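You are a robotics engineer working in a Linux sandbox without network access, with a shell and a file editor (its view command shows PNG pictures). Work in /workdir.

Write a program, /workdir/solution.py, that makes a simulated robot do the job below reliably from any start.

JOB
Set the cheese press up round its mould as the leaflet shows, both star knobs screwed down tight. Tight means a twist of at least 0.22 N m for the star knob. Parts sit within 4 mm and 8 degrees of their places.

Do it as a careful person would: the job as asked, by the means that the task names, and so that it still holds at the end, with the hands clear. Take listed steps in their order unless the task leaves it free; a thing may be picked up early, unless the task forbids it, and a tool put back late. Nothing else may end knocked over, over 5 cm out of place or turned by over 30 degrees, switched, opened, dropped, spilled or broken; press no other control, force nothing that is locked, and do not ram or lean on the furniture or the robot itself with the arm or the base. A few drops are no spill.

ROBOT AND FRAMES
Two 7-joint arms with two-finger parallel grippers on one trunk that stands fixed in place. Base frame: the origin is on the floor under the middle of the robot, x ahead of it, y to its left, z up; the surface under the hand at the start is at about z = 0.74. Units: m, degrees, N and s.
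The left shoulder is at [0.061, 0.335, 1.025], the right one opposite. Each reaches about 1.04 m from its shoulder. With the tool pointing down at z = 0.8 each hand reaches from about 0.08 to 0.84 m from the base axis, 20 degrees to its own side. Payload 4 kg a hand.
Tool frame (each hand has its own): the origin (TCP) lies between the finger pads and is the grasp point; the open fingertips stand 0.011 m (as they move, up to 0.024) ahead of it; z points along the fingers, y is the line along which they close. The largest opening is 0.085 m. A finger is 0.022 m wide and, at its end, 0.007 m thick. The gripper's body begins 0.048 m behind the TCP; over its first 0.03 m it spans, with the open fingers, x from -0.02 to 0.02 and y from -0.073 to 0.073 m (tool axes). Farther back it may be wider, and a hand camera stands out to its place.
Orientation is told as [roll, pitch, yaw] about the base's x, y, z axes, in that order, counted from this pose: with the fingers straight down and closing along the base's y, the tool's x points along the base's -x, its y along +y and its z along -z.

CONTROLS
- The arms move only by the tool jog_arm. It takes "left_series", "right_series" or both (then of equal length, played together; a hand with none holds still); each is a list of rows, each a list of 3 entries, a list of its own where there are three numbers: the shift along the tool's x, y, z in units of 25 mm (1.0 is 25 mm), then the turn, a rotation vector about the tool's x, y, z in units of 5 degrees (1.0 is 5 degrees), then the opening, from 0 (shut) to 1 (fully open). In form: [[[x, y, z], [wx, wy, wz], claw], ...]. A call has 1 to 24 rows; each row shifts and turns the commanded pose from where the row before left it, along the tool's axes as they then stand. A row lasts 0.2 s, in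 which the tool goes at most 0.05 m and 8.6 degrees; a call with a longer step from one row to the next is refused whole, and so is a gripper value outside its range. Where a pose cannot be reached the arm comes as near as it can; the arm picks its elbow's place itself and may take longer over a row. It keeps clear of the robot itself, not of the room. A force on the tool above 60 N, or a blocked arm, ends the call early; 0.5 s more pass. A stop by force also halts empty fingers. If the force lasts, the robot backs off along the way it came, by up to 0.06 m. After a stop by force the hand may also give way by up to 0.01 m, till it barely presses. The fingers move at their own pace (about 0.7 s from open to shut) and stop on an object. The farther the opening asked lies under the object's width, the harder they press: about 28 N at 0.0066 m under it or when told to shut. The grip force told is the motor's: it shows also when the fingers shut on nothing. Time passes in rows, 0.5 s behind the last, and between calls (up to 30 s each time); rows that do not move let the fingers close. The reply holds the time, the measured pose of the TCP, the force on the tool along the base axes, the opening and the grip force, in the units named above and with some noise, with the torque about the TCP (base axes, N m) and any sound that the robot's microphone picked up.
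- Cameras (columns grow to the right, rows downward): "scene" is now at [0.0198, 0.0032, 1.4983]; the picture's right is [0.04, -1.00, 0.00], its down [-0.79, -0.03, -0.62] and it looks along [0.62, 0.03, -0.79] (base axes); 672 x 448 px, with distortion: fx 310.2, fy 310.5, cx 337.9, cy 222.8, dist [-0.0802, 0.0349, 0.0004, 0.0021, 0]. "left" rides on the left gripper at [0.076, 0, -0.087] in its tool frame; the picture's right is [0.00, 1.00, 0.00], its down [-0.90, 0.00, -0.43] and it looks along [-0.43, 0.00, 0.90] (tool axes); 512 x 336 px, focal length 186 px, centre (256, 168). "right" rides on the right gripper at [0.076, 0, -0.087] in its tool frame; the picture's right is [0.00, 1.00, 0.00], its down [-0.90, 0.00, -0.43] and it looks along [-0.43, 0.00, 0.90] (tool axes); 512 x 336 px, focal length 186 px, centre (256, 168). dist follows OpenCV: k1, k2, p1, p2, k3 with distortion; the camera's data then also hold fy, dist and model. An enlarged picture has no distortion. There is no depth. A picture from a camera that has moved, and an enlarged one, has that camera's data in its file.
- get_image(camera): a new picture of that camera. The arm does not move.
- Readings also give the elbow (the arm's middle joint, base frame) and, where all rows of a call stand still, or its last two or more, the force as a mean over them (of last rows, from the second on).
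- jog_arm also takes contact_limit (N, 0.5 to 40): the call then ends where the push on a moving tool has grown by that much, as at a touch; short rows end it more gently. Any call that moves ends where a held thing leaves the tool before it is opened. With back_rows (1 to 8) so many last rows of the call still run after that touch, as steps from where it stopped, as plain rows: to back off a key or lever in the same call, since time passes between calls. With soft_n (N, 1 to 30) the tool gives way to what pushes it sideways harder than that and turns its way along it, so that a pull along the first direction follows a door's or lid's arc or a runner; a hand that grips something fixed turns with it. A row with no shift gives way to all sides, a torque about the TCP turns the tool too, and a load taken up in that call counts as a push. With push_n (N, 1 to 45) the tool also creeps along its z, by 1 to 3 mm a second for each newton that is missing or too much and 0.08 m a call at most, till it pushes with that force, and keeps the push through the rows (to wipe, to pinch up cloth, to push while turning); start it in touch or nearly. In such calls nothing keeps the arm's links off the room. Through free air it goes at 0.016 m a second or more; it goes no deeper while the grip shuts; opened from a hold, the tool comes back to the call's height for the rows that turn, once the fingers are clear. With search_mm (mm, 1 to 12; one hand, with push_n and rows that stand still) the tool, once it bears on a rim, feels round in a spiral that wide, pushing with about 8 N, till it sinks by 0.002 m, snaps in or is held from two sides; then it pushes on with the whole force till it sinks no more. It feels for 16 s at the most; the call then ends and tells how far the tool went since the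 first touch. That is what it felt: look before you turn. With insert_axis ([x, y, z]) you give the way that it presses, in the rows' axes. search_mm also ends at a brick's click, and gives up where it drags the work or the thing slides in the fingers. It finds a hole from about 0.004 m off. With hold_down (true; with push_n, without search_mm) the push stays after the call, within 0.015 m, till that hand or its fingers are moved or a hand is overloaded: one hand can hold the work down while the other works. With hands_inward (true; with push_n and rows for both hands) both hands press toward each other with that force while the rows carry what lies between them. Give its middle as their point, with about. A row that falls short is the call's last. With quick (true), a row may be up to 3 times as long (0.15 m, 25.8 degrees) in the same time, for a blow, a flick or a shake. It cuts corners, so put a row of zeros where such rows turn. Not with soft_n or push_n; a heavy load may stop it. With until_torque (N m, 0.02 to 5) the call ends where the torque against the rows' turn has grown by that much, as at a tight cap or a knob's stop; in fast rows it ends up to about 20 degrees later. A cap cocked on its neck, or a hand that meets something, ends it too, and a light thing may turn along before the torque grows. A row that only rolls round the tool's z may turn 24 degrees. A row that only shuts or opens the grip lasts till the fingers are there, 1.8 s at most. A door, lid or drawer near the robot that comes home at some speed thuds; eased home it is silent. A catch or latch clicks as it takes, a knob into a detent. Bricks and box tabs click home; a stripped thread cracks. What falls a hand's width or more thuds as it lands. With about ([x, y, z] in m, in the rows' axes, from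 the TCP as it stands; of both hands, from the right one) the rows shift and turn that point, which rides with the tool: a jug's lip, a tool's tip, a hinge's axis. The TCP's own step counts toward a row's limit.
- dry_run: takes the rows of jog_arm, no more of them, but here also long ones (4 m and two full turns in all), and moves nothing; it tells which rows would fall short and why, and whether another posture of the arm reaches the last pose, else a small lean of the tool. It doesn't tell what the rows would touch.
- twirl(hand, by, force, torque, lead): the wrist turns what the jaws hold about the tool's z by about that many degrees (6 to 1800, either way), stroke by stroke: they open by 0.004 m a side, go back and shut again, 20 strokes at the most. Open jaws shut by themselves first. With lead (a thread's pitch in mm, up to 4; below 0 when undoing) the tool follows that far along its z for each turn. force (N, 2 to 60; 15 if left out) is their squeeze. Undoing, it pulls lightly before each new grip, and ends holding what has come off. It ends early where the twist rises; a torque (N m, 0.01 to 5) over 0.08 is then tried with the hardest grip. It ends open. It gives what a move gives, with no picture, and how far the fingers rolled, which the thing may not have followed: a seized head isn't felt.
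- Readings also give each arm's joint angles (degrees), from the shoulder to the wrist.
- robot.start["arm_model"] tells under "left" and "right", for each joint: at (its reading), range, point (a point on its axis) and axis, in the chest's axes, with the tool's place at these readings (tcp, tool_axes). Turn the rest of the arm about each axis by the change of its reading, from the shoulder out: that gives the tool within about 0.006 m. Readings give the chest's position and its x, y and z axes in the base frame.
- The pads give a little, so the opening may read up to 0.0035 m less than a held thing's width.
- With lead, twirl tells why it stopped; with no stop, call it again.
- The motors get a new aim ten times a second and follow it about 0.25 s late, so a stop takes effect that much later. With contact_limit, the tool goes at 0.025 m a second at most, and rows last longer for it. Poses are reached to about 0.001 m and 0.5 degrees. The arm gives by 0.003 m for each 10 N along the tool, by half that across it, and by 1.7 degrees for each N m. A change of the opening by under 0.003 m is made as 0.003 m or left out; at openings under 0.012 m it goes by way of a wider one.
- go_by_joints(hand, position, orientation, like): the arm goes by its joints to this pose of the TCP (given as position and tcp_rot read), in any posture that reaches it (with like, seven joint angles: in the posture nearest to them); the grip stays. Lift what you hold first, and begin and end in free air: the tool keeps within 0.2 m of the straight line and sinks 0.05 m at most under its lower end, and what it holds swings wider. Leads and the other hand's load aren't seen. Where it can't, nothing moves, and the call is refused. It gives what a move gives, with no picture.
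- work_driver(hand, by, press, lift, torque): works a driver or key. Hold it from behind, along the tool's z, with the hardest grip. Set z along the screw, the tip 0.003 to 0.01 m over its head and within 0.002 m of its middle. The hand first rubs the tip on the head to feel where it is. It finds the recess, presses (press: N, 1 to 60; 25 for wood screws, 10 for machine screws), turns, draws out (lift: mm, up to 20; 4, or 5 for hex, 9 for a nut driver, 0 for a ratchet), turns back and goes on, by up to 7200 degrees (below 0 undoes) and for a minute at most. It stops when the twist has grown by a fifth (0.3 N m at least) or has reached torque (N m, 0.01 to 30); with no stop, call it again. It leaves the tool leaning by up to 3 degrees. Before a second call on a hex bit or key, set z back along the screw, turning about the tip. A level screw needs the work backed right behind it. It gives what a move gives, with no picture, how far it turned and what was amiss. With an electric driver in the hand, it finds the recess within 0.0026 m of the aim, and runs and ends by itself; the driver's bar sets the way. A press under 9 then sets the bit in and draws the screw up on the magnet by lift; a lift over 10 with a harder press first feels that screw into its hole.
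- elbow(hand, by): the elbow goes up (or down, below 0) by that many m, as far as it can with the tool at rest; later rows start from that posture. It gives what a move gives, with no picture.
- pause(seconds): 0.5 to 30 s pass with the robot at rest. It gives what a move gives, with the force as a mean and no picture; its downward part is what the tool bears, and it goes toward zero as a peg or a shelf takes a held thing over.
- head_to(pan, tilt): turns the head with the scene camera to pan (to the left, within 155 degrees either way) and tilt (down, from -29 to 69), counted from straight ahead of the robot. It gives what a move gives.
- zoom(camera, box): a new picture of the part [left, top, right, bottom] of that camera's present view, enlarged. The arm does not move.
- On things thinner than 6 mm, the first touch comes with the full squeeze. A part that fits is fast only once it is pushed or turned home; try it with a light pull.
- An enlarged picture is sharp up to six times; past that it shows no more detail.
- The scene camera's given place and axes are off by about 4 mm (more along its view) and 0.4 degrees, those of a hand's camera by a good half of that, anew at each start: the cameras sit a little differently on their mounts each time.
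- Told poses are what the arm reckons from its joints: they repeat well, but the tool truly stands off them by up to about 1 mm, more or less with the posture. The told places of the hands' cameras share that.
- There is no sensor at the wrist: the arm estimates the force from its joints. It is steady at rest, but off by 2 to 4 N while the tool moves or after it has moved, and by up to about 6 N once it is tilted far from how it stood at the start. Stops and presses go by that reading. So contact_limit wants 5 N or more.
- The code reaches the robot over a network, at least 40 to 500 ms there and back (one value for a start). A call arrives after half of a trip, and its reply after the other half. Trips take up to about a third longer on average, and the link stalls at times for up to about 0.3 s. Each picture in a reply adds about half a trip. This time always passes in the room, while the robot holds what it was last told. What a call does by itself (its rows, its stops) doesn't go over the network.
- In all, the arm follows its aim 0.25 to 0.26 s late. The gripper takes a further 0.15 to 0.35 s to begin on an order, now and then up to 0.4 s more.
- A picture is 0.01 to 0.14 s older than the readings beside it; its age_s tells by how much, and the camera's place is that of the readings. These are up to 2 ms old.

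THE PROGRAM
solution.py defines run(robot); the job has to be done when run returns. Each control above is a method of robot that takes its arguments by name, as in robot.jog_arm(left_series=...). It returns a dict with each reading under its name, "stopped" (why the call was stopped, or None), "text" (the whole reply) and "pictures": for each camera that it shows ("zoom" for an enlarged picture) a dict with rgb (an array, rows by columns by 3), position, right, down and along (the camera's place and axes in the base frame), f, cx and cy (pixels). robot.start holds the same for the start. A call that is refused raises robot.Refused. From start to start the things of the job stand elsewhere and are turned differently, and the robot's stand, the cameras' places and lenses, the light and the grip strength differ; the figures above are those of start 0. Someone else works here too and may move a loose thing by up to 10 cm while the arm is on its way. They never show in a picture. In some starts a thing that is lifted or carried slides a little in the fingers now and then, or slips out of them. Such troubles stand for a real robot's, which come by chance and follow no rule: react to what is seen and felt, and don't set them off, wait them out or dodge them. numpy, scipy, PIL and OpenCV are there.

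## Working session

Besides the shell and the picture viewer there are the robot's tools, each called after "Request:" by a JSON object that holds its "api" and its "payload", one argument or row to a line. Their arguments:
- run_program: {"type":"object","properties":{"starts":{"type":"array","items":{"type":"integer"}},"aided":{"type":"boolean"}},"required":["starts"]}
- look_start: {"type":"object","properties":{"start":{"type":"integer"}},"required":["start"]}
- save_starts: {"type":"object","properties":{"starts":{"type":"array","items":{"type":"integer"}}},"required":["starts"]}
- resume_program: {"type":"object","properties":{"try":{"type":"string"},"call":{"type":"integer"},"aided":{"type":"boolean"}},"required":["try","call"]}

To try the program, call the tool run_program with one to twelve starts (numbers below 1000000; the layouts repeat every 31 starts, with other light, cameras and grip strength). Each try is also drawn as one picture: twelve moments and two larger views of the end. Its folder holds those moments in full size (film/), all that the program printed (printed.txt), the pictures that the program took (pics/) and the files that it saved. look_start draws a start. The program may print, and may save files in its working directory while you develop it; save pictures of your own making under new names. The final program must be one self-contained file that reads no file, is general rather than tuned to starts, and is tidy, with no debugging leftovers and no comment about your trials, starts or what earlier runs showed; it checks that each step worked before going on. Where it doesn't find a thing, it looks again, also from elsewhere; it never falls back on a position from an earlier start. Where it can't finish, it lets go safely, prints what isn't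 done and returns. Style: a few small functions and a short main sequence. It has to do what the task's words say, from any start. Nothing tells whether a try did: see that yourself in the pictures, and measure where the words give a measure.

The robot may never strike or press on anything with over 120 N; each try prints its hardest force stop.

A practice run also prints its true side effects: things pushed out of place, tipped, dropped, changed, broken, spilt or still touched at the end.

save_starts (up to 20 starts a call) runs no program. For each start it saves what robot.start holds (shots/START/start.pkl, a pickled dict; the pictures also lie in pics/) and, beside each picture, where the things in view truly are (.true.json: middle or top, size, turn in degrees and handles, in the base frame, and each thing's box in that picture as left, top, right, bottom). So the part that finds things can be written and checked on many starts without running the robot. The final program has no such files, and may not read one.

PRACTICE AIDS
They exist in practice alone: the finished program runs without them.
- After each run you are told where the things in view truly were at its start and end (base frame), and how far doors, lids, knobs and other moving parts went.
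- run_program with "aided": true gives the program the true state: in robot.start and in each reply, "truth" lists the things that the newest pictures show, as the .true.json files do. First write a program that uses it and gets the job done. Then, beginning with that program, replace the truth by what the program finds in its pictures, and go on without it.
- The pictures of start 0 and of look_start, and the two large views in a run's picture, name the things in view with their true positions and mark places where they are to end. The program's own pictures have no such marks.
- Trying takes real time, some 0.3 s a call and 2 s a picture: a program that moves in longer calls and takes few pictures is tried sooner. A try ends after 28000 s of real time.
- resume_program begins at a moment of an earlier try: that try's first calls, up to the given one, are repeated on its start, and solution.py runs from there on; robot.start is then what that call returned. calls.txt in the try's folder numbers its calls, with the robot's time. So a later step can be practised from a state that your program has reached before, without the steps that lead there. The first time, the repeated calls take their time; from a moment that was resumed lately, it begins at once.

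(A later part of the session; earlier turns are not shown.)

```bash
cd /workdir; cat dev/c_fit.py dev/d_parts.py
```

```text
# ---------------------------------------------------------------- fitting shapes to pictures

def edge_equations(shape, pose, view, reach):
    """Weighted rows that tie a shift and a turn of the pose to the edges seen within reach mm."""
    points, pixels, normals = view.outline(shape, pose)
    if len(points) == 0:
        return np.zeros((0, 6)), np.zeros(0)
    reach = max(reach * view.scale(points.mean(0)), 1.5)
    offset, clear = view.nearest_edges(pixels, normals, reach)
    depth = apply(inv(view.pose), points)[:, 2:]
    pull = np.c_[normals * view.f, -(normals * (pixels - view.centre)).sum(1)] / depth @ view.pose[:3, :3].T
    rows = np.c_[pull, np.radians(np.cross(points - pose[:3, 3], pull))]
    weight = np.sqrt(clear) / (1 + (2.5 * offset / reach) ** 2) / (reach / 1.5)
    return rows * weight[:, None], offset * weight


def refine(shape, pose, views, stiffness, reaches):
    """Pull the pose onto the edges; the 6x6 stiffness holds it back toward where it began."""
    first = pose
    for reach in reaches:
        moved = difference(pose, first)
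        rows, offsets = zip(*(edge_equations(shape, pose, view, reach) for view in views))
        step = np.linalg.lstsq(np.vstack([*rows, stiffness]), np.concatenate([*offsets, -stiffness @ moved]))[0]
        pose = nudged(pose, step[:3], step[3:])
    return pose


def stiff(shifts, turns, axes=np.eye(3)):
    """Stiffness for the given spreads of shift and turn along the given axes."""
    spreads = np.r_[np.ones(3) * shifts, np.ones(3) * turns]
    return np.kron(np.eye(2), axes.T) / spreads[:, None]


def hits(shape, pose, views):
    """For each of the shape's visible edge points, how well the pictures show it."""
    found = [np.zeros(8)]
    for view in views:
        points, pixels, normals = view.outline(shape, pose)
        if len(points):
            slack = max(.3 * view.scale(points.mean(0)), 1)
            offset, clear = view.nearest_edges(pixels, normals, slack)
            found.append(clear * np.exp(-(offset / slack) ** 2))
    return np.concatenate(found)


def matches(shape, guesses, views, shifts, blur):
    """How well the shape meets the pictures' edges, for each guessed pose moved by each shift."""
    totals, counts = np.zeros((len(guesses), len(shifts))), np.full((len(guesses), 1), 8)
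    for view in views:
        shrink = min(1, 1.2 / (blur * view.scale(guesses[0][:3, 3])))
        lines = cv2.resize(view.lines, None, fx=shrink, fy=shrink, interpolation=cv2.INTER_AREA)
        lines = cv2.GaussianBlur(lines, (0, 0), 1.2) / shrink
        for i, pose in enumerate(guesses):
            points, _, normals = view.outline(shape, pose)
            if len(points):
                some = slice(None, None, 1 + len(points) // 140)
                spots = (view.project(points[some], shifts) + .5) * shrink - .5
                nx, ny = normals[some].T.astype(np.float32)
                found = sample(lines, spots)
                match = found[..., 0] * (nx * nx - ny * ny) + found[..., 1] * (2 * nx * ny)
                totals[i] += np.clip(match, -.1, .3).mean(1) * len(points)
                counts[i] += len(points)
    return totals / counts


def peaks(values, places, apart, count):
    """The indices of the highest values whose places lie so far apart."""
    values = values.copy()
    for _ in range(count):
        best = values.argmax()
        if values[best] > -np.inf:
            yield best
        values[np.linalg.norm(places - places[best], axis=1) < apart] = -np.inf


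def grid(reach, step, axes=np.eye(3)):
    marks = [np.arange(-(r // step), r // step + 1) * step for r in reach]
    return np.stack(np.meshgrid(*marks), -1).reshape(-1, 3) @ axes.T


def locate(shape, guesses, views, shifts, stiffness, blur=1.2, tries=6):
    """The pose near one of the guesses that suits the pictures best, and the share of its edges that they show."""
    found = [(values[i], nudged(pose, shifts[i]))
             for pose, values in zip(guesses, matches(shape, guesses, views, shifts, blur))
             for i in peaks(values, shifts, 3 * blur, 3)]
    starts = [guesses[0], *(pose for _, pose in sorted(found, key=lambda f: -f[0])[:tries])]
    reaches = np.geomspace(2 * max(blur, 1.2), .3, 7)
    poses = [refine(shape, pose, views, stiffness, reaches) for pose in starts]
    best = refine(shape, max(poses, key=lambda pose: hits(shape, pose, views).mean()), views, stiffness, reaches[2:])
    return best, hits(shape, best, views).mean()


# ---------------------------------------------------------------- the parts

TABLE, BOARD, ROD_X, ROD_TOP = 740, 750, 82.3, 168
KNOB_SEAT, PITCH, TURNS = 156.5, 1.25, 6

# Redness, blueness, brightness and busyness against the board's grey, in the order of finding.
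TONES = {"mould": (.04, -.09, .33, .03), "follower": (-.37, .32, -.3, .04),
         "tray": (.01, -.02, -.17, .01), "dark bar": (.29, -.22, -.6, .12), "pale bar": (.19, -.34, 0, .12),
         "pusher block": (.37, -.34, -.78, .06), "pin": (.8, -.02, -.9, .18), "knob": (.08, -.18, -.6, .17),
         "spring cup": (.03, -.02, -.94, .18), "spring": (.03, -.03, -.22, .23)}


@dataclass(eq=False)
class Part:
    """Grips are (cost, pose of the fingertips in the part), tilts the ways in which it may rest.
    The part fits the same every spin degrees."""
    name: str
    shape: Shape
    width: float = 0
    grips: list = ()
    tilts: tuple = (0,)
    spin: int = 15
    pose: np.ndarray = None

    def __post_init__(self):
        points = self.shape.edges[:, :3]
        self.height = points[:, 2].max()
        self.radius = np.linalg.norm(points - self.height / 2 * Z, axis=1).max() + 2

    @property
    def middle(self):
        return apply(self.pose, self.height / 2 * Z)

    def distance(self, points):
        return self.shape.distance(apply(inv(self.pose), points))

    def twins(self):
        """The poses in which the part looks as it does now; a spring may be used either way up."""
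        return [self.pose, self.pose @ frame(30.1 * Z) @ turn(180 * X)] if self.name == "spring" else [self.pose]


def pinches(low, shifts=(0,), leans=(0, 12, -12, 22, -22, 33, -33, 45, -45)):
    """Grips from above, leaning about the closing line, with the pads' lowest corner at the given height."""
    grips = []
    for lean, shift in product(leans, shifts):
        side = np.sign(lean) or 1
        corner = frame((side * (11 * (1 - abs(lean) / 45) + shift), 0, low)) @ turn(lean * Y) @ turn(180 * X)
        grips.append((abs(lean) / 15 + abs(shift) / 12, corner @ frame((-side * 11, 0, 0))))
    return grips


def star(depth):
    return lambda a: 1 - depth * (1 - np.cos(6 * a)) / 2


def make_base():
    rod = revolved([(0, 26), (3.85, 26), (3.85, 166.7), (3, ROD_TOP), (0, ROD_TOP)])
    ring = revolved([(46.5, 20), (50, 20), (50, 25), (48, 25), (46.5, 23.5)])
    plate = block((-105, -62, 0), (105, 62, 20), 2.3)
    return Part("base", plate + ring + rod.placed(frame(ROD_X * X)) + rod.placed(frame(-ROD_X * X)), spin=180)


def make_tray():
    shape = revolved([(0, 0), (44.6, 0), (52, 20), (49.3, 20), (42.4, 4.7), (38.4, 4.7), (38.4, 8.5),
                      (36.8, 8.5), (35.5, 4.7), (0, 4.7)])
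    wall = frame((0, 46.4, 9.5)) @ turn(-22 * X)
    grips = [(cost, wall @ grip) for cost, grip in pinches(0, leans=(0, 12, -12, 22, -22))]
    return Part("tray", shape, 3.5, grips, (0, 8))


def make_mould():
    shape = revolved([(0, 0), (35, 0), (35, 50), (32.45, 50), (32.45, 29.3), (0, 29.3)])
    return Part("mould", shape, 70, pinches(27), (0, 12, 90))


def make_follower():
    shape = revolved([(0, 0), (30, 0), (31, 1), (31, 7), (30, 8), (10, 8), (10, 30.6), (8.6, 32), (0, 32)])
    return Part("follower", shape, 20, pinches(15), (0, 14))


def make_pusher():
    shape = revolved([(11.5, 0), (19.4, 0), (20, .6), (20, 33.4), (19.4, 34), (0, 34), (0, 24), (10.5, 24), (10.5, 1)])
    return Part("pusher block", shape, 40, pinches(16), (0, 14, 28, 90))


def make_bar(name, height, middle):
    holes = [circle(r, z, x) for x, r in ((-ROD_X, 4.78), (0, middle), (ROD_X, 4.78)) for z in (0, height)]
    shape = with_edges(block((-102, -14, 0), (102, 14, height)), *holes)
    return Part(name, shape, 28, pinches(2, (0, 20, -20, 40, -40)), (0, 13, 26), 180)


def make_cup():
    shape = revolved([(4.6, 0), (13.7, 0), (14, .3), (14, 10), (12.5, 10), (11.55, 9), (11.55, 4), (5.4, 4), (4.6, 3.1)])
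    return Part("spring cup", shape, 28, pinches(1.7), (0, 18, 36))


def make_spring():
    return Part("spring", coil(8.83, 2.05, [0, 1, 5, 6], [2.45, 3.2, 26.8, 27.7]), 21.8, pinches(9, (0, 7)), (0, 25, 90))


def make_pin():
    shape = revolved([(0, 0), (2.9, 0), (3.8, .9), (3.8, 63.1), (2.9, 64), (0, 64)])
    bands = [circle(3.8, z + side) for z in (46, 51, 56) for side in (-.8, .8)]
    return Part("pin", with_edges(shape, *bands), 7.6, pinches(42, (0, 12.5)), (0, 90))


def make_knob():
    grip = revolved([(4.28, 6.4), (16.7, 6.4), (18.1, 7.8), (18.1, 17.6), (16.7, 19), (4.28, 19)], star(.145))
    grip.edges = grip.edges[np.hypot(*grip.edges[:, :2].T) > 6]
    hub = revolved([(4.28, 0), (9, 0), (9, 6.4), (4.28, 6.4)])
    shape = with_edges(grip + hub, circle(9.8, 19, wave=star(.18)), circle(4.28, 19))
    return Part("knob", shape, 33, pinches(6), (0, 14, 30), 60)


def make_board():
    """The parts board with its rests, pegs and pin holder, and the table under it."""
    shape = block((-390, -150, 0), (390, 150, 10))
    for x, y in product((-55, 55), (62, 112)):
        shape += block((x - 3, y - 18, 10), (x + 3, y + 18, 18))
    for x, y, radius, top in ((-255, 25, 5.5, 20), (255, 25, 5.5, 20), (-190, 5, 11, 24)):
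        shape += revolved([(0, 10), (radius, 10), (radius, top), (0, top)]).placed(frame((x, y, 0)))
    return Part("board", shape + Shape(np.zeros((0, 7)), lambda p: p[..., 2]), spin=180)


def make_leaflet():
    return Part("leaflet", block((-210, -6, 0), (210, 6, 325)))
```

```bash
cd /workdir; cat dev/e_arm.py dev/f_plan.py
```

```text
# ---------------------------------------------------------------- the arms

MOUNT = frame((76, 0, -87)) @ turn(-25.4 * Y) @ turn(90 * Z)
UPPER_ARM, FOREARM, WRIST, OPEN = 420.8, 314.4, 309.5, 85


def fingertip(width):
    """How far the fingertips stand ahead of the TCP at that opening."""
    return np.sqrt(57.5 ** 2 - (width / 2 - 5.7) ** 2) - 33


@cache
def pad():
    """A finger's end, with the middle of its inner tip edge at the origin."""
    a = np.radians(np.arange(0, 91, 15))
    arc = (6.15, -4.8) + 4.8 * np.c_[np.cos(a), np.sin(a)]
    edges = [line((6.15, 0, -4.8), (6.15, 6.65, -4.8), 4.8, .4), line((10.95, 1.55, -37.45), (10.95, 6.65, -37.45), 0, .4)]
    for y in (0, 1.55, 6.65):
        edges.append(line((-6.15, y, 0), (6.15, y, 0), 0, 1))
        for side in (1, -1):
            edges += [path(np.c_[side * arc[:, 0], np.full(len(a), y), arc[:, 1]]),
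                      line((side * 10.95, y, -37.45), (side * 10.95, y, -4.8), 0, 1.5)]
    slab, corners = block((-10.95, 0, -37.45), (10.95, 6.65, 0)), block((-10.95, -99, -99), (10.95, 99, 0), 4.8)
    return Shape(np.vstack(edges), lambda p: np.maximum(slab.distance(p), corners.distance(p)))


def pair(shape):
    return shape + shape.placed(frame(axes=np.diag([1., -1, 1])))


@cache
def fingers(width):
    finger = Shape(pad().edges[::3], pad().distance) + block((-9, 6.5, -38), (9, 13, -11)) + block((-20, 0, -58), (20, 33, -38))
    link = block((-21, 7, -90), (21, width / 2 + 36, min(fingertip(width) - 50, -33)))
    return pair(finger.placed(frame((0, width / 2, fingertip(width)))) + link) + block((-24, -10, -90), (24, 10, -57))


@cache
def gripper(width):
    """The whole hand, with some room to spare round its body and its camera."""
    body = block((-45, -50, -150), (45, 50, -76), 12) + block((-54, -54, -370), (54, 54, -130), 30)
    return fingers(width) + body + block((40, -30, -130), (108, 30, -70), 8)


def camera_pose(picture):
    axes = Rotation.from_matrix(np.transpose([picture[key] for key in ("right", "down", "along")]))
    return frame(np.array(picture["position"]) * 1000, axes.as_matrix())


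def zoom(robot, camera, lens, point, radius):
    """An enlarged picture round a point that is given in the camera's axes."""
    size = np.array(lens["rgb"].shape[1::-1])
    scale = lens["f"] / max(point[2], 1)
    half = size * np.clip(radius * scale / size[1], 1 / 12, 1 / 2)
    middle = np.clip(point[:2] * scale + (lens["cx"], lens["cy"]), half, size - half)
    return robot.zoom(camera=camera, box=np.r_[middle - half, middle + half].tolist())["pictures"]["zoom"]


def swing(pose):
    """The turn that leans the tool from pointing straight down."""
    return unit(np.cross(-Z, pose[:3, 2])) * angle(-Z, pose[:3, 2])


def hand_pose(position, lean, twist):
    return frame(position) @ turn(lean) @ turn(twist * Z) @ turn(180 * X)


class Trouble(Exception):
    """A step did not go as meant."""


class Arm:
    """The pose is where the tool is read to be, the aim where it was last sent.
    The hold is the load's pose in the tool, the source the tool's pose as it took the load."""

    def __init__(self, robot, name, side):
        self.robot, self.name, self.side = robot, name, side
        self.shoulder = np.array([61, 335 * side, 1025])
        self.width, self.mount, self.load, self.hold, self.source = OPEN, MOUNT, None, None, None
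        self.read(robot.start)
        self.lens = robot.start["pictures"][name]
        self.lens_offset = difference(camera_pose(self.lens), self.pose @ MOUNT)[:3]

    def read(self, reply):
        axes = Rotation.from_euler("xyz", reply[self.name + "_tcp_rot"], degrees=True).as_matrix()
        self.pose = self.aim = frame(np.array(reply[self.name + "_position"]) * 1000, axes) @ turn(180 * Y)
        self.opening = reply[self.name + "_opening"] * 1000
        self.force = np.array(reply[self.name + "_contact_force"])
        self.moment = np.array(reply[self.name + "_moment"])

    def call(self, control, **arguments):
        try:
            reply = getattr(self.robot, control)(**arguments)
        except self.robot.Refused as refusal:
            raise Trouble(f"the {self.name} arm refused to move: {refusal}")
        self.read(reply)
        dev_call(self, control, arguments, reply)  #DEV
        if self.load and (self.opening < max(self.load.width - 5.5, 1.2) or "left the tool" in str(reply["stopped"])):
            part, self.load = self.load, None
            raise Trouble(f"the {part.name} slipped out")
        return reply

    def strain(self, pose):
        """Near zero where the arm is at ease, infinite where it cannot go."""
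        wrist = apply(pose, -WRIST * Z) - self.shoulder
        span, along = np.linalg.norm(wrist), unit(wrist)
        if not 310 < span < 724:
            return np.inf
        share = (UPPER_ARM ** 2 - FOREARM ** 2 + span ** 2) / (2 * span)
        elbow = share * along + np.sqrt(UPPER_ARM ** 2 - share ** 2) * unit(Z - along * along[2])
        forearm = (wrist - elbow) @ pose[:3, :3]
        bend, roll, lean = angle(forearm, Z), abs(heading(forearm)), angle(pose[:3, 2], -Z)
        across = -self.side * (wrist[1] + self.shoulder[1])
        if not 15 < bend < 112 or roll > 155 or lean > 58 or across > 200:
            return np.inf
        excess = np.array([(span - 680) / 20, (380 - span) / 50, (bend - 100) / 8, (35 - bend) / 10,
                           (roll - 110) / 35, (lean - 20) / 25, across / 100])
        return (np.maximum(excess, 0) ** 2).sum()

    def twist(self, pose):
        """The camera's heading round the tool, counted so that it never passes the wrist's stop."""
        outward = heading(pose[:3, 3] - self.shoulder)
        return outward + (heading((turn(-swing(pose)) @ pose)[:3, 0]) - outward + 180) % 360 - 180

    def route(self, corners, step=30):
        """The poses, one for each row, on straight lines through the corners."""
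        poses = []
        for ends in zip(corners, corners[1:]):
            first, last = (np.r_[pose[:3, 3], swing(pose), self.twist(pose)] for pose in ends)
            shift, lean, twist = (np.linalg.norm(change) for change in np.split(last - first, [3, 6]))
            count = int(np.ceil(max(shift / step, (lean + twist) / 8)))
            poses += [hand_pose(v[:3], v[3:6], v[6]) for v in np.linspace(first, last, count + 1)[1:]]
        return poses

    def follow(self, poses, **options):
        """Play one row for each pose; true if nothing stopped the arm."""
        for some in (poses[i:i + 24] for i in range(0, len(poses), 24)):
            steps = [inv(a) @ b for a, b in zip([self.aim, *some], some)]
            rows = [[(step[:3, 3] / 25).tolist(), (turn_of(step) / 5).tolist(), self.width / OPEN] for step in steps]
            if self.call("jog_arm", **{self.name + "_series": rows}, **options)["stopped"]:
                return False
            error = difference(self.pose, some[-1])
            if np.linalg.norm(error) < 3.5:
                self.aim = nudged(some[-1], error[:3] / 6, error[3:] / 6)
            else: note("    OFF", error)  #DEV
        return True

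    def move(self, *corners, step=30, **options):
        return self.follow(self.route([self.aim, *corners], step) + [corners[-1]], **options)

    def grip(self, width):
        self.width = float(np.clip(width, 0, OPEN))
        self.follow([self.aim] * 4)

    def calibrate(self):
        """Find how the camera sits on its mount from the look of the open fingers; true if they were seen."""
        points = apply(inv(MOUNT), [(0, -45, -3), (0, 45, -3)])
        views = [View(zoom(self.robot, self.name, self.lens, point, 25), MOUNT) for point in points]
        pads = pair(pad().placed(frame((0, 42.65, 10.95))))
        pose, score = locate(pads, [np.eye(4)], views, grid((8, 8, 10), 1), stiff(5, .1), 1)
        note("calibrated", self.name, score, difference(inv(pose) @ MOUNT, MOUNT))  #DEV
        if score > .55:
            self.mount = inv(pose) @ MOUNT
        return score > .55

    def placed(self, picture):
        """The tool's pose as this picture of its camera was taken."""
        return nudged(camera_pose(picture), -self.lens_offset) @ inv(MOUNT)

    def look(self, point, radius):
        picture = zoom(self.robot, self.name, self.lens, apply(inv(self.pose @ self.mount), point), radius)
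        tool = self.placed(picture)
        view = View(picture, tool @ self.mount, [fingers(round(self.opening)).placed(tool)])
        view.tool = tool
        view.opening = self.opening  #DEV
        return view


# ---------------------------------------------------------------- planning

def gaps(shape, pose, parts):
    """The room between the shape at that pose and each of the parts near it."""
    found = [99]
    for part in parts:
        into = inv(part.pose) @ pose
        if shape.distance(apply(inv(pose), part.middle)) < part.radius + 20:
            found.append(min(part.shape.distance(apply(into, shape.edges[::2, :3])).min(),
                             shape.distance(apply(inv(into), part.shape.edges[::2, :3])).min()))
    return np.array(found)


def crowding(width, pose, parts):
    room = gaps(gripper(width), pose, parts)
    return np.inf if room.min() < .6 else (np.maximum(1 - room / 10, 0) ** 2).sum() * 2


def backed_off(pose, distance):
    """The tool drawn back upward in the plane of its pads."""
    return nudged(pose, distance * unit(Z - pose[:3, 1] * pose[2, 1]))


def opened(part):
    return min(part.width + 13, OPEN)


def cheapest(options, extra, bound=np.inf):
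    """The (cost, choice) with the lowest cost once the costly extra(choice) is added."""
    best = bound, None
    for cost, choice in sorted(options, key=lambda option: option[0]):
        if cost >= best[0]:
            break
        best = min(best, (cost + extra(choice), choice), key=lambda option: option[0])
    return best


def best_spin(arm, part, pose, spin, grip, rise, others, bound):
    """The cheapest tool pose for this grip on the part at that pose, with room to rise."""
    def extra(tool):
        cost = max(crowding(width, tool, others) for width in (part.width, opened(part)))
        return cost if cost == np.inf else cost + max(crowding(opened(part), backed_off(tool, height), others)
                                                      for height in np.arange(20, rise, 20))

    tools = [pose @ turn(by * Z) @ grip @ frame(-fingertip(part.width) * Z) for by in range(0, 360, spin)]
    return cheapest([(arm.strain(tool) + arm.strain(raised(tool, rise)), tool) for tool in tools], extra, bound)


def plan_carry(arms, part, seat, rise, others):
    """The arm, the part's pose and the tool poses with which to take the part and to put it on its seat."""
    best = np.inf, None
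    for (cost, grip), arm, pose in product(sorted(part.grips, key=lambda g: g[0]), arms, part.twins()):
        cost += max(-arm.side * pose[1, 3], 0) / 100 + .5 * (arm is not arms[0])
        taking, take = best_spin(arm, part, pose, part.spin, grip, 45, others, best[0] - cost)
        if take is not None:
            putting, put = best_spin(arm, part, seat, part.spin, grip, rise, others, best[0] - cost - taking)
            if put is not None:
                best = cost + taking + putting, (arm, pose, take, put)
    note("plan", part.name, best[0], best[1] and (best[1][0].name, angle(best[1][2][:3, 2], -Z), angle(best[1][3][:3, 2], -Z), best[1][0].twist(best[1][2]), best[1][0].twist(best[1][3])))  #DEV
    if best[1] is None:
        raise Trouble(f"no way was found to carry the {part.name}")
    return best[1]


def swung(tool, pivot, by):
    """The tool turned clockwise about the upright through the pivot."""
    return frame(pivot) @ turn(-by * Z) @ frame(-pivot) @ tool


def plan_strokes(arms, knob, sink, others):
    """The arm, the tool pose that starts each stroke on a knob that will sink so far, and the stroke's angle."""
    pivot, options = knob.pose[:3, 3], []
    for (cost, grip), arm in product(knob.grips, arms):
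        first = knob.pose @ grip @ frame(-fingertip(knob.width) * Z)
        tools = [swung(first, pivot, by) for by in range(0, 630, 15)]
        strains = [arm.strain(tool) for tool in tools]
        cost += .5 * (arm is not arms[0])
        options += [(cost + 40 / count + max(strains[i:i + count + 1]), (arm, tools[i:i + count + 1]))
                    for i, count in product(range(24), (2, 6, 10, 14, 18))]

    def extra(choice):
        return max(crowding(opened(knob), raised(tool, -sink), others) for tool in choice[1][::2])

    cost, choice = cheapest(options, extra)
    if choice is None:
        raise Trouble("no way was found to turn the knob")
    arm, tools = choice
    note("strokes", cost, arm.name, angle(tools[0][:3, 2], -Z), arm.twist(tools[0]), 15 * (len(tools) - 1))  #DEV
    return arm, tools[0], 15 * (len(tools) - 1)


def within_reach(arm, pose):
    wrist = apply(pose, -WRIST * Z) - arm.shoulder
    return nudged(pose, -unit(wrist) * max(np.linalg.norm(wrist) - 723, 0))


def bulk(arm):
    shape = gripper(round(max(arm.width, arm.opening)))
    return shape + arm.load.shape.placed(arm.hold) if arm.load else shape


def rise_clear(arm, others):
    """Draw the hand and its load up out of whatever is round them."""
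    height = next((h for h in range(0, 200, 10) if gaps(bulk(arm), raised(arm.aim, h), others).min() > 12), 200)
    if height:
        arm.move(within_reach(arm, raised(arm.aim, height)), step=10)


def travel(arm, goal, others):
    """Go to the goal over the lowest level that is clear of everything, and of any loose part that was moved."""
    shape, ends = bulk(arm), (arm.aim, goal)
    wanted = min(20, *(gaps(shape, end, others).min() - 2 for end in ends))
    lowest = min(end[2, 3] for end in ends)
    if np.linalg.norm((goal - arm.aim)[:2, 3]) > 80:
        lowest = max(lowest, *(BOARD + 72 + end[2, 3] - apply(end, shape.edges[:, :3])[:, 2].min() for end in ends))
    best = -np.inf, None
    for level in np.arange(lowest, 1150, 25):
        corners = [arm.aim, *(raised(end, max(level - end[2, 3], 0)) for end in ends), goal]
        poses = [within_reach(arm, pose) for pose in arm.route(corners, 25)] + [goal]
        room = min(gaps(shape, pose, others).min() for pose in poses)
        best = max(best, (room, poses), key=lambda option: option[0])
        if room >= wanted:
            break
    if best[0] < wanted: note("    TIGHT travel", best[0], wanted)  #DEV
    if not arm.follow(best[1] + [goal] * 2):
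        raise Trouble(f"the {arm.name} arm was stopped on its way")


def viewpoints(arm, part, others, count, apart):
    """Tool poses whose camera sees the part aslant, twisted so far apart from each other."""
    middle, twists = part.middle, []
    outward = unit((middle - arm.shoulder) * (1, 1, 0))
    poses = [hand_pose(middle, lean * np.cross(outward, Z), twist) @ frame(-(part.radius * .7 + back) * Z)
             for lean, twist, back in product((0, 15, 30, 45), range(0, 360, 20), (55, 85, 130))]

    def sight(pose):
        return (pose @ MOUNT)[:3, 3] - middle

    def hindrance(pose):
        ray = middle + np.linspace(.15, 1, 30)[:, None] * sight(pose)
        if gaps(gripper(OPEN), pose, [part, *others]).min() < 18:
            return np.inf
        return sum(5 for other in others if other.distance(ray).min() < 8)

    for _ in range(count):
        options = [(arm.strain(pose) + abs(arm.twist(pose) - arm.twist(arm.pose)) / 200 + np.linalg.norm(sight(pose)) / 40
                    + angle(pose[:3, 2], -Z) / 50, pose) for pose in poses
                   if 19 < angle(sight(pose), Z) < 55 and all(abs(arm.twist(pose) - twist) > apart for twist in twists)]
        pose = cheapest(options, hindrance)[1]
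        if pose is not None:
            twists.append(arm.twist(pose))
            yield pose
```

```bash
cd /workdir; cat dev/g_find.py dev/z_dev.py dev/y_aided.py dev/x1.py dev/u.py dev/lg.sh dev/st.sh dev/vm.py
```

```text
# ---------------------------------------------------------------- finding things

def mosaic(robot, camera, lens, f, top):
    """One large view put together from enlarged pieces of the camera's picture, from that slope downward."""
    pieces = [zoom(robot, camera, lens, np.array([x, top + y, 1]), .2) for x, y in product((-.55, 0, .55), (.19, .54))]
    size, centre = (int(1.64 * f), int(.73 * f)), np.array([.82, -top]) * f
    total = np.full((*size[::-1], 4), 1e-6, np.float32)
    for piece in pieces:
        weight = np.outer(*(np.bartlett(n) for n in piece["rgb"].shape[:2]))[..., None]
        scale = f / piece["f"]
        shift = centre - .5 - scale * (np.array([piece["cx"], piece["cy"]]) - .5)
        total += cv2.warpAffine(np.dstack([piece["rgb"] * weight, weight]), np.c_[scale * np.eye(2), shift], size)
    picture = dict(pieces[0], rgb=(total[..., :3] / total[..., 3:]).astype(np.uint8), f=f, cx=centre[0], cy=centre[1])
    return View(picture, camera_pose(picture), faint=.45)


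def grey_on_wood(view, guesses, shifts, rim):
    """The shifted guess whose rim, a function of a margin, best parts grey inside from wood outside."""
    red, _, blue = np.moveaxis(np.log(view.rgb.astype(np.float32) + 8), 2, 0)
    warmth = cv2.GaussianBlur(red - blue, (0, 0), 4)
    values = np.array([[sample(warmth, view.project(apply(pose, rim(margin)), shifts)).mean(1) for pose in guesses]
                       for margin in (7, -7)])
    i, j = np.unravel_index((values[0] - values[1]).argmax(), values.shape[1:])
    return nudged(guesses[i], shifts[j]), values[0, i, j] - values[1, i, j]


def polyline(*corners):
    return np.vstack([np.linspace(a, b, 16) for a, b in zip(corners, corners[1:])])


def find_board(view):
    """The board's pose as this view has it, and how clearly it shows."""
    def rim(margin):
        corners = (1, 1), (1, -1), (-1, -1), (-1, 1), (1, 1)
        return polyline(*(((390 + margin) * x, (150 + margin) * y, 10) for x, y in corners))

    guesses = [frame((610, 0, TABLE)) @ turn(yaw * Z) for yaw in range(80, 101)]
    pose, contrast = grey_on_wood(view, guesses, grid((180, 240, 0), 4), rim)
    return refine(make_board().shape, pose, [view], stiff(3, .3), (5, 4, 3, 2, 2, 1.5)), contrast


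def find_leaflet(view, board):
    def rim(margin):
        return polyline(*(((210 + margin) * x, 0, z) for x, z in ((1, 90), (1, -margin), (-1, -margin), (-1, 90))))

    guesses = [board.pose @ frame((0, -190, 0)) @ turn(yaw * Z) @ turn(20 * X) for yaw in range(-10, 11, 2)]
    return grey_on_wood(view, guesses, grid((60, 180, 0), 4), rim)[0]


def tones(view, board):
    """Each pixel's redness, blueness, brightness and busyness against the board's grey."""
    logs = np.log(view.rgb.astype(np.float32) + 8)
    greys = sample(logs, view.project(apply(board.pose, grid((370, 130, 0), 10) + 10 * Z))[:, None])[:, 0]
    r, g, b = np.moveaxis(logs - np.median(greys[greys.min(1) > 2.5], axis=0), 2, 0)
    return np.dstack([r - g, b - g, g, np.abs(g - cv2.GaussianBlur(g, (0, 0), 2))])


def attitudes(part, pose, tilts):
    """The part turned about its middle by each of the tilts, toward every side that it can lean to."""
    upright, bar = frame(apply(pose, part.height / 2 * Z)) @ turn(heading(pose[:3, 0]) * Z), part.spin == 180
    spins = (-2, 0, 2) if bar else {"knob": (0, 20, 40), "spring": (0, 120, 240)}.get(part.name, (0,))
    poses = []
    for tilt, spin in product(tilts, spins):
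        for way in range(0, 360, 360 if tilt % 180 == 0 else 180 if bar else 60 if tilt < 20 else 30):
            leaning = turn(way * Z) @ turn(tilt * X) @ turn(-way * Z)
            poses.append(upright @ (turn(spin * Z) @ leaning if bar else leaning @ turn(spin * Z)) @ frame(-part.height / 2 * Z))
    return poses


def set_down(part, pose, view, board):
    """The pose moved along the line of sight until the part is down on the board or the table."""
    points = apply(pose, part.shape.edges[:, :3])
    under = np.where(board.distance(points * (1, 1, 0) + (BOARD - 1) * Z) < 0, BOARD, TABLE)
    sight = apply(pose, part.height / 2 * Z) - view.pose[:3, 3]
    return nudged(pose, sight * (under - points[:, 2]).max() / sight[2])


def likely_places(part, view, board, known, step):
    """The places on the table whose colour may be the part's and that no known part takes up, with their likeness."""
    places = apply(board.pose, grid((550, 255, 0), step) + (0, -30, 10 + min(part.height / 2, 20)))
    spots = view.project(places)[:, None]
    free = np.ones(view.rgb.shape[:2], np.uint8)
    for other in known:
        corners = view.project(apply(other.pose, other.shape.edges[:, :3])).clip(-9999, 9999)
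        cv2.fillConvexPoly(free, cv2.convexHull(corners.astype(np.int32)), 0)
    likeness = sample(free, spots)[:, 0].astype(float)
    if part.name in TONES:
        spread = min(part.width, 28) / 4 * view.scale(view.on_level(view.centre, BOARD))
        seen = sample(cv2.GaussianBlur(tones(view, board), (0, 0), spread), spots)[:, 0]
        likeness *= np.exp(-(((seen - TONES[part.name]) / (.2, .25, .65, .13)) ** 2).sum(1))
    return places[likeness > .12], likeness[likeness > .12]


def sighting(part, view, board, known):
    """The (score, pose) of the best likeness of the part in this view."""
    step, bar = max(2, part.radius / 20), part.spin == 180
    places, likeness = likely_places(part, view, board, known, step)
    found = [(0, None)]
    if len(places):
        anchor = frame(view.on_level(view.centre, BOARD), board.pose[:3, :3])
        shifts = (places - anchor[:3, 3]) * (1, 1, 0)
        guesses = [anchor @ turn(yaw * Z) for yaw in (range(-90, 90, 5) if bar else (0, 20, 40))]
        values = matches(part.shape, guesses, [view], shifts, step * .8)
        for i, tilt in product(peaks(values.max(0) + .12 * likeness, shifts, min(part.radius, 30), 4), part.tilts):
            guess = nudged(guesses[values[:, i].argmax()], shifts[i])
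            poses = [set_down(part, pose, view, board) for pose in attitudes(part, guess, [tilt])]
            near = grid((75 if bar else 10, 12, 0), 1.5, guess[:3, :3])
            pose, score = locate(part.shape, poses, [view], near, stiff((9, 9, 2), 3), 1.5, 2)
            found.append((score - tilt / 600 + .3 * likeness[i] + values[:, i].max(), pose))
    return max(found, key=lambda option: option[0])


import pickle, time  #DEV
DEV = dict(t0=time.time(), n=0, sim=0, shots=[], truth=None, verbose=False)
np.set_printoptions(precision=2, suppress=True, linewidth=170)


def fmt(x):
    if isinstance(x, (float, np.floating)): return f"{x:.2f}"
    if isinstance(x, tuple): return "(" + " ".join(fmt(y) for y in x) + ")"
    return str(x)


def note(*a):
    line = f"[{DEV['sim']:.0f} r{time.time() - DEV['t0']:.0f} c{time.process_time():.0f}] " + " ".join(fmt(x) for x in a)
    open("log.txt", "a").write(line + "\n")


def dev_call(arm, control, arguments, reply):
    DEV["sim"] = reply["time_s"]
    extra = [l for l in reply["text"].split("\n") if "sound" in l or "crack" in l or "thud" in l or "click" in l]
    if extra: note("  SOUND", extra)
    if reply["stopped"]: note("  STOP", arm.name, control, reply["stopped"][:95], arm.pose[:3, 3], arm.force)
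    elif DEV["verbose"]: note("  ", arm.name, control, arm.pose[:3, 3], arm.force, arm.moment, arm.opening)


def dev_shot(tag, views, fits, k=2):
    """fits: list of (shape, pose)"""
    for view in views:
        im = cv2.resize(view.rgb, None, fx=k, fy=k, interpolation=cv2.INTER_CUBIC)
        for (shape, pose), col in zip(fits, [(0, 255, 0), (255, 0, 255), (0, 255, 255), (255, 255, 0)] * 9):
            for u in view.outline(shape, pose)[1]:
                cv2.circle(im, tuple(np.round((u + .5) * k - .5).astype(int).tolist()), 1, col, -1)
        DEV["n"] += 1
        cv2.imwrite(f"v{DEV['n']:03d}_{tag.replace(' ', '_')}.jpg", im[:, :, ::-1], [cv2.IMWRITE_JPEG_QUALITY, 88])
        with open("views.pkl", "ab") as f:
            pickle.dump(dict(n=DEV["n"], tag=tag, png=cv2.imencode(".png", view.rgb)[1], f=view.f, cx=view.centre[0] + .5, cy=view.centre[1] + .5,
                             pose=view.pose, tool=getattr(view, "tool", None), fits=[p for _, p in fits], opening=getattr(view, "opening", None)), f)


def dev_truth(bench, arm):
    T = bench.robot.get_image(camera=arm.name).get("truth") if bench.robot.start.get("truth") else []
    note("   truth", [(t["name"][-4:], t["centre"], t["yaw"], t.get("tilt")) for t in T if "knob" in t["name"] and t["centre"][2] > .85 or "base" in t["name"]])


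NAMES = {"base": "cheese press base", "tray": "whey tray", "mould": "filled cheese mould", "follower": "blue follower disc", "pusher block": "pusher block",
         "pale bar": "pale pressure bar", "pin": "red gauge pin", "spring cup": "spring cup", "spring": "steel spring", "dark bar": "dark top bar",
         "knob": "star knob", "board": "grey parts board", "leaflet": "cheese press leaflet"}


def truth_survey(bench, truth):
    truth = sorted(truth, key=lambda t: -t["centre"][1])
    for part in bench.things:
        t = next((t for t in truth if t["name"] == NAMES[part.name]), None)
        if t is None and part.name == "leaflet":
            part.pose = bench.board.pose @ frame((0, -185, 0)) @ turn(20 * X); continue
        truth.remove(t)
        yaw = t["yaw"] + 180 if part.spin == 180 or part.name == "leaflet" else t["yaw"]
        c = np.array(t["centre"]) * 1000
        part.pose = frame((c[0], c[1], c[2] - t["size"][2] * 500)) @ turn(yaw * Z)
        if part.name == "leaflet":
            part.pose = part.pose @ frame((0, 96, 0)) @ turn(20 * X)


def state(bench):
    return dict(poses=[None if t.pose is None else t.pose.tolist() for t in bench.things], seated=[bench.things.index(p) for p in bench.seated],
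                arms=[dict(mount=a.mount.tolist(), width=a.width, off=a.lens_offset.tolist(), lens={k: float(a.lens[k]) for k in ("f", "cx", "cy")},
                           load=a.load and bench.things.index(a.load), hold=None if a.hold is None else a.hold.tolist()) for a in sorted(bench.arms, key=lambda a: a.name)],
                working=bench.working and bench.working.name, sim=DEV["sim"], head_fix=bench.head_fix.tolist(),
                scene={k: float(bench.robot.start["pictures"]["scene"][k]) for k in ("f", "cx", "cy")})


class Counted:
    """Counts calls so that a saved state knows where to resume."""
    def __init__(self, robot, first=0):
        self.robot, self.start, self.Refused, self.n, self.last_move = robot, robot.start, robot.Refused, first, first
    def __getattr__(self, name):
        def call(**k):
            self.n += 1
            if name not in ("zoom", "get_image", "dry_run"): self.last_move = self.n
            return getattr(self.robot, name)(**k)
        return call


def save_state(bench, tag):
    open("states.txt", "a").write(repr(dict(state(bench), tag=tag, call=bench.robot.last_move)) + "\n")


def resumed(robot, st):
    robot = Counted(robot, st.get("call", 0))
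    pics = {n: dict(a["lens"], rgb=np.zeros((336, 512, 3), np.uint8), right=X, down=Y, along=Z, position=Z) for n, a in zip(("left", "right"), st["arms"])}
    pics["scene"] = dict(st.get("scene") or {}, rgb=np.zeros((448, 672, 3), np.uint8))
    robot.start = dict(robot.start, pictures=pics)
    bench = Bench(robot)
    for t, p in zip(bench.things, st["poses"]): t.pose = None if p is None else np.array(p)
    bench.seated = [bench.things[i] for i in st["seated"]]
    for arm, a in zip(bench.arms, st["arms"]):
        arm.mount, arm.width, arm.lens_offset = np.array(a["mount"]), a["width"], np.array(a["off"])
        arm.load = a["load"] and bench.things[a["load"]]; arm.hold = None if a["hold"] is None else np.array(a["hold"])
    bench.working = next((a for a in bench.arms if a.name == st["working"]), None)
    bench.head_fix = np.array(st["head_fix"])
    return bench


def aided_bench(robot):
    robot = Counted(robot)
    bench = Bench(robot)
    for arm in bench.arms: arm.calibrate(); unfold(arm)
    T = robot.get_image(camera="scene")["truth"]
    T = list(T) + [t for t in robot.start["truth"] if not any(u["name"] == t["name"] and np.allclose(u["centre"], t["centre"], atol=.005) for u in T)]
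    truth_survey(bench, T)
    return bench


def run(robot):
    bench = Bench(Counted(robot))
    try:
        for arm in bench.arms:
            unfold(arm)
        persist(partial(find_all, bench), "the press was not found")
        save_state(bench, "ready")
        for step in bench.steps:
            assemble(bench, step)
            save_state(bench, step.part.name)
        persist(partial(screw_down, bench), "the knobs could not be tightened")
        note("DONE")
    except Trouble as trouble:
        print("Not done:", trouble)
        note("FAILED", trouble)
    free_hand(bench)
    bench.use(None)
    print("real", time.time() - DEV["t0"], "cpu", time.process_time())
"""offline header: exec(open('/workdir/dev/u.py').read())"""
import glob,os,sys,json
sys.path.insert(0,'/workdir/dev')
from mont import mont
for _f in ['a_geom.py','b_view.py','c_fit.py','d_parts.py','e_arm.py','f_plan.py']+sorted(os.path.basename(x) for x in glob.glob('/workdir/dev/g_*.py'))+['h_job.py','z_dev.py','y_aided.py']:
    exec(compile(open('/workdir/dev/'+_f).read(),_f,'exec'))
def note(*a): print(*[fmt(x) for x in a])
def dev_shot(*a): pass
def load(run):
    p=sorted(glob.glob('/workdir/runs/'+run+'*'))[0]; out={}
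    with open(p+'/views.pkl','rb') as f:
        while True:
            try: d=pickle.load(f)
            except EOFError: break
            out[d['n']]=d
    return out
def mk(d,pose=None):
    v=View(dict(d,rgb=cv2.imdecode(d['png'],1)),d['pose'] if pose is None else pose,[] if d['opening'] is None else [fingers(round(d['opening'])).placed(d['tool'])]); v.tool=d['tool']; return v
def draw(v,shape,pose,col=(0,255,0),k=2,im=None):
    if im is None: im=cv2.resize(v.rgb,None,fx=k,fy=k,interpolation=cv2.INTER_CUBIC)
    for u in v.outline(shape,pose)[1]: cv2.circle(im,tuple(np.round((u+.5)*k-.5).astype(int).tolist()),1,col,-1)
    return im
#!/bin/bash
# lg.sh run : the essentials of each log
for d in /workdir/runs/$1*; do echo "== $(basename $d): $(grep -c . $d/log.txt) lines; $(tail -1 $d/log.txt | cut -c1-80)"; grep -E "TROUBLE|FAILED|STOP|SOUND|OFF|TIGHT|felt|strokes" $d/log.txt | grep -v "torque grew" | sed -E 's/^\[([0-9]+) r[0-9]+ c[0-9]+\] +/\1 /; s/  +/ /g; s/jog_arm stopped in//; s/\((left|right) hand\)//; s/the force on the tool changed by as much as was asked; the comma?n?/contact/' | cut -c1-170; done
#!/bin/bash
# st.sh run line : write dev/state.py with that saved state
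f=$(ls -d /workdir/runs/$1*|head -1)/states.txt
echo "STATE = $(sed -n ${2}p $f)" > /workdir/dev/state.py
python3 -c "exec(open('/workdir/dev/state.py').read()); print('$f',STATE.get('tag'),'call',STATE.get('call'),'sim',STATE['sim'])"
"""vm.py run first last cols width : montage of the run's overlay pictures"""
import sys,glob,cv2,os
sys.path.insert(0,'/workdir/dev')
from mont import mont
run=sorted(glob.glob('/workdir/runs/'+sys.argv[1]+'*'))[0]
F=sorted(glob.glob(run+'/v*.jpg'))
sel=[]
for a in sys.argv[2].split(','):
    if a[0].isdigit():
        lo,_,hi=a.partition('-'); sel+=[f for f in F if int(lo)<=int(os.path.basename(f)[1:4])<=int(hi or lo)]
    else: sel+=[f for f in F if a in os.path.basename(f)]
mont([cv2.imread(f)[:,:,::-1] for f in sel],'/tmp/m.png',int(sys.argv[3]) if len(sys.argv)>3 else 3,int(sys.argv[4]) if len(sys.argv)>4 else 512,[os.path.basename(f)[:-4] for f in sel])
```

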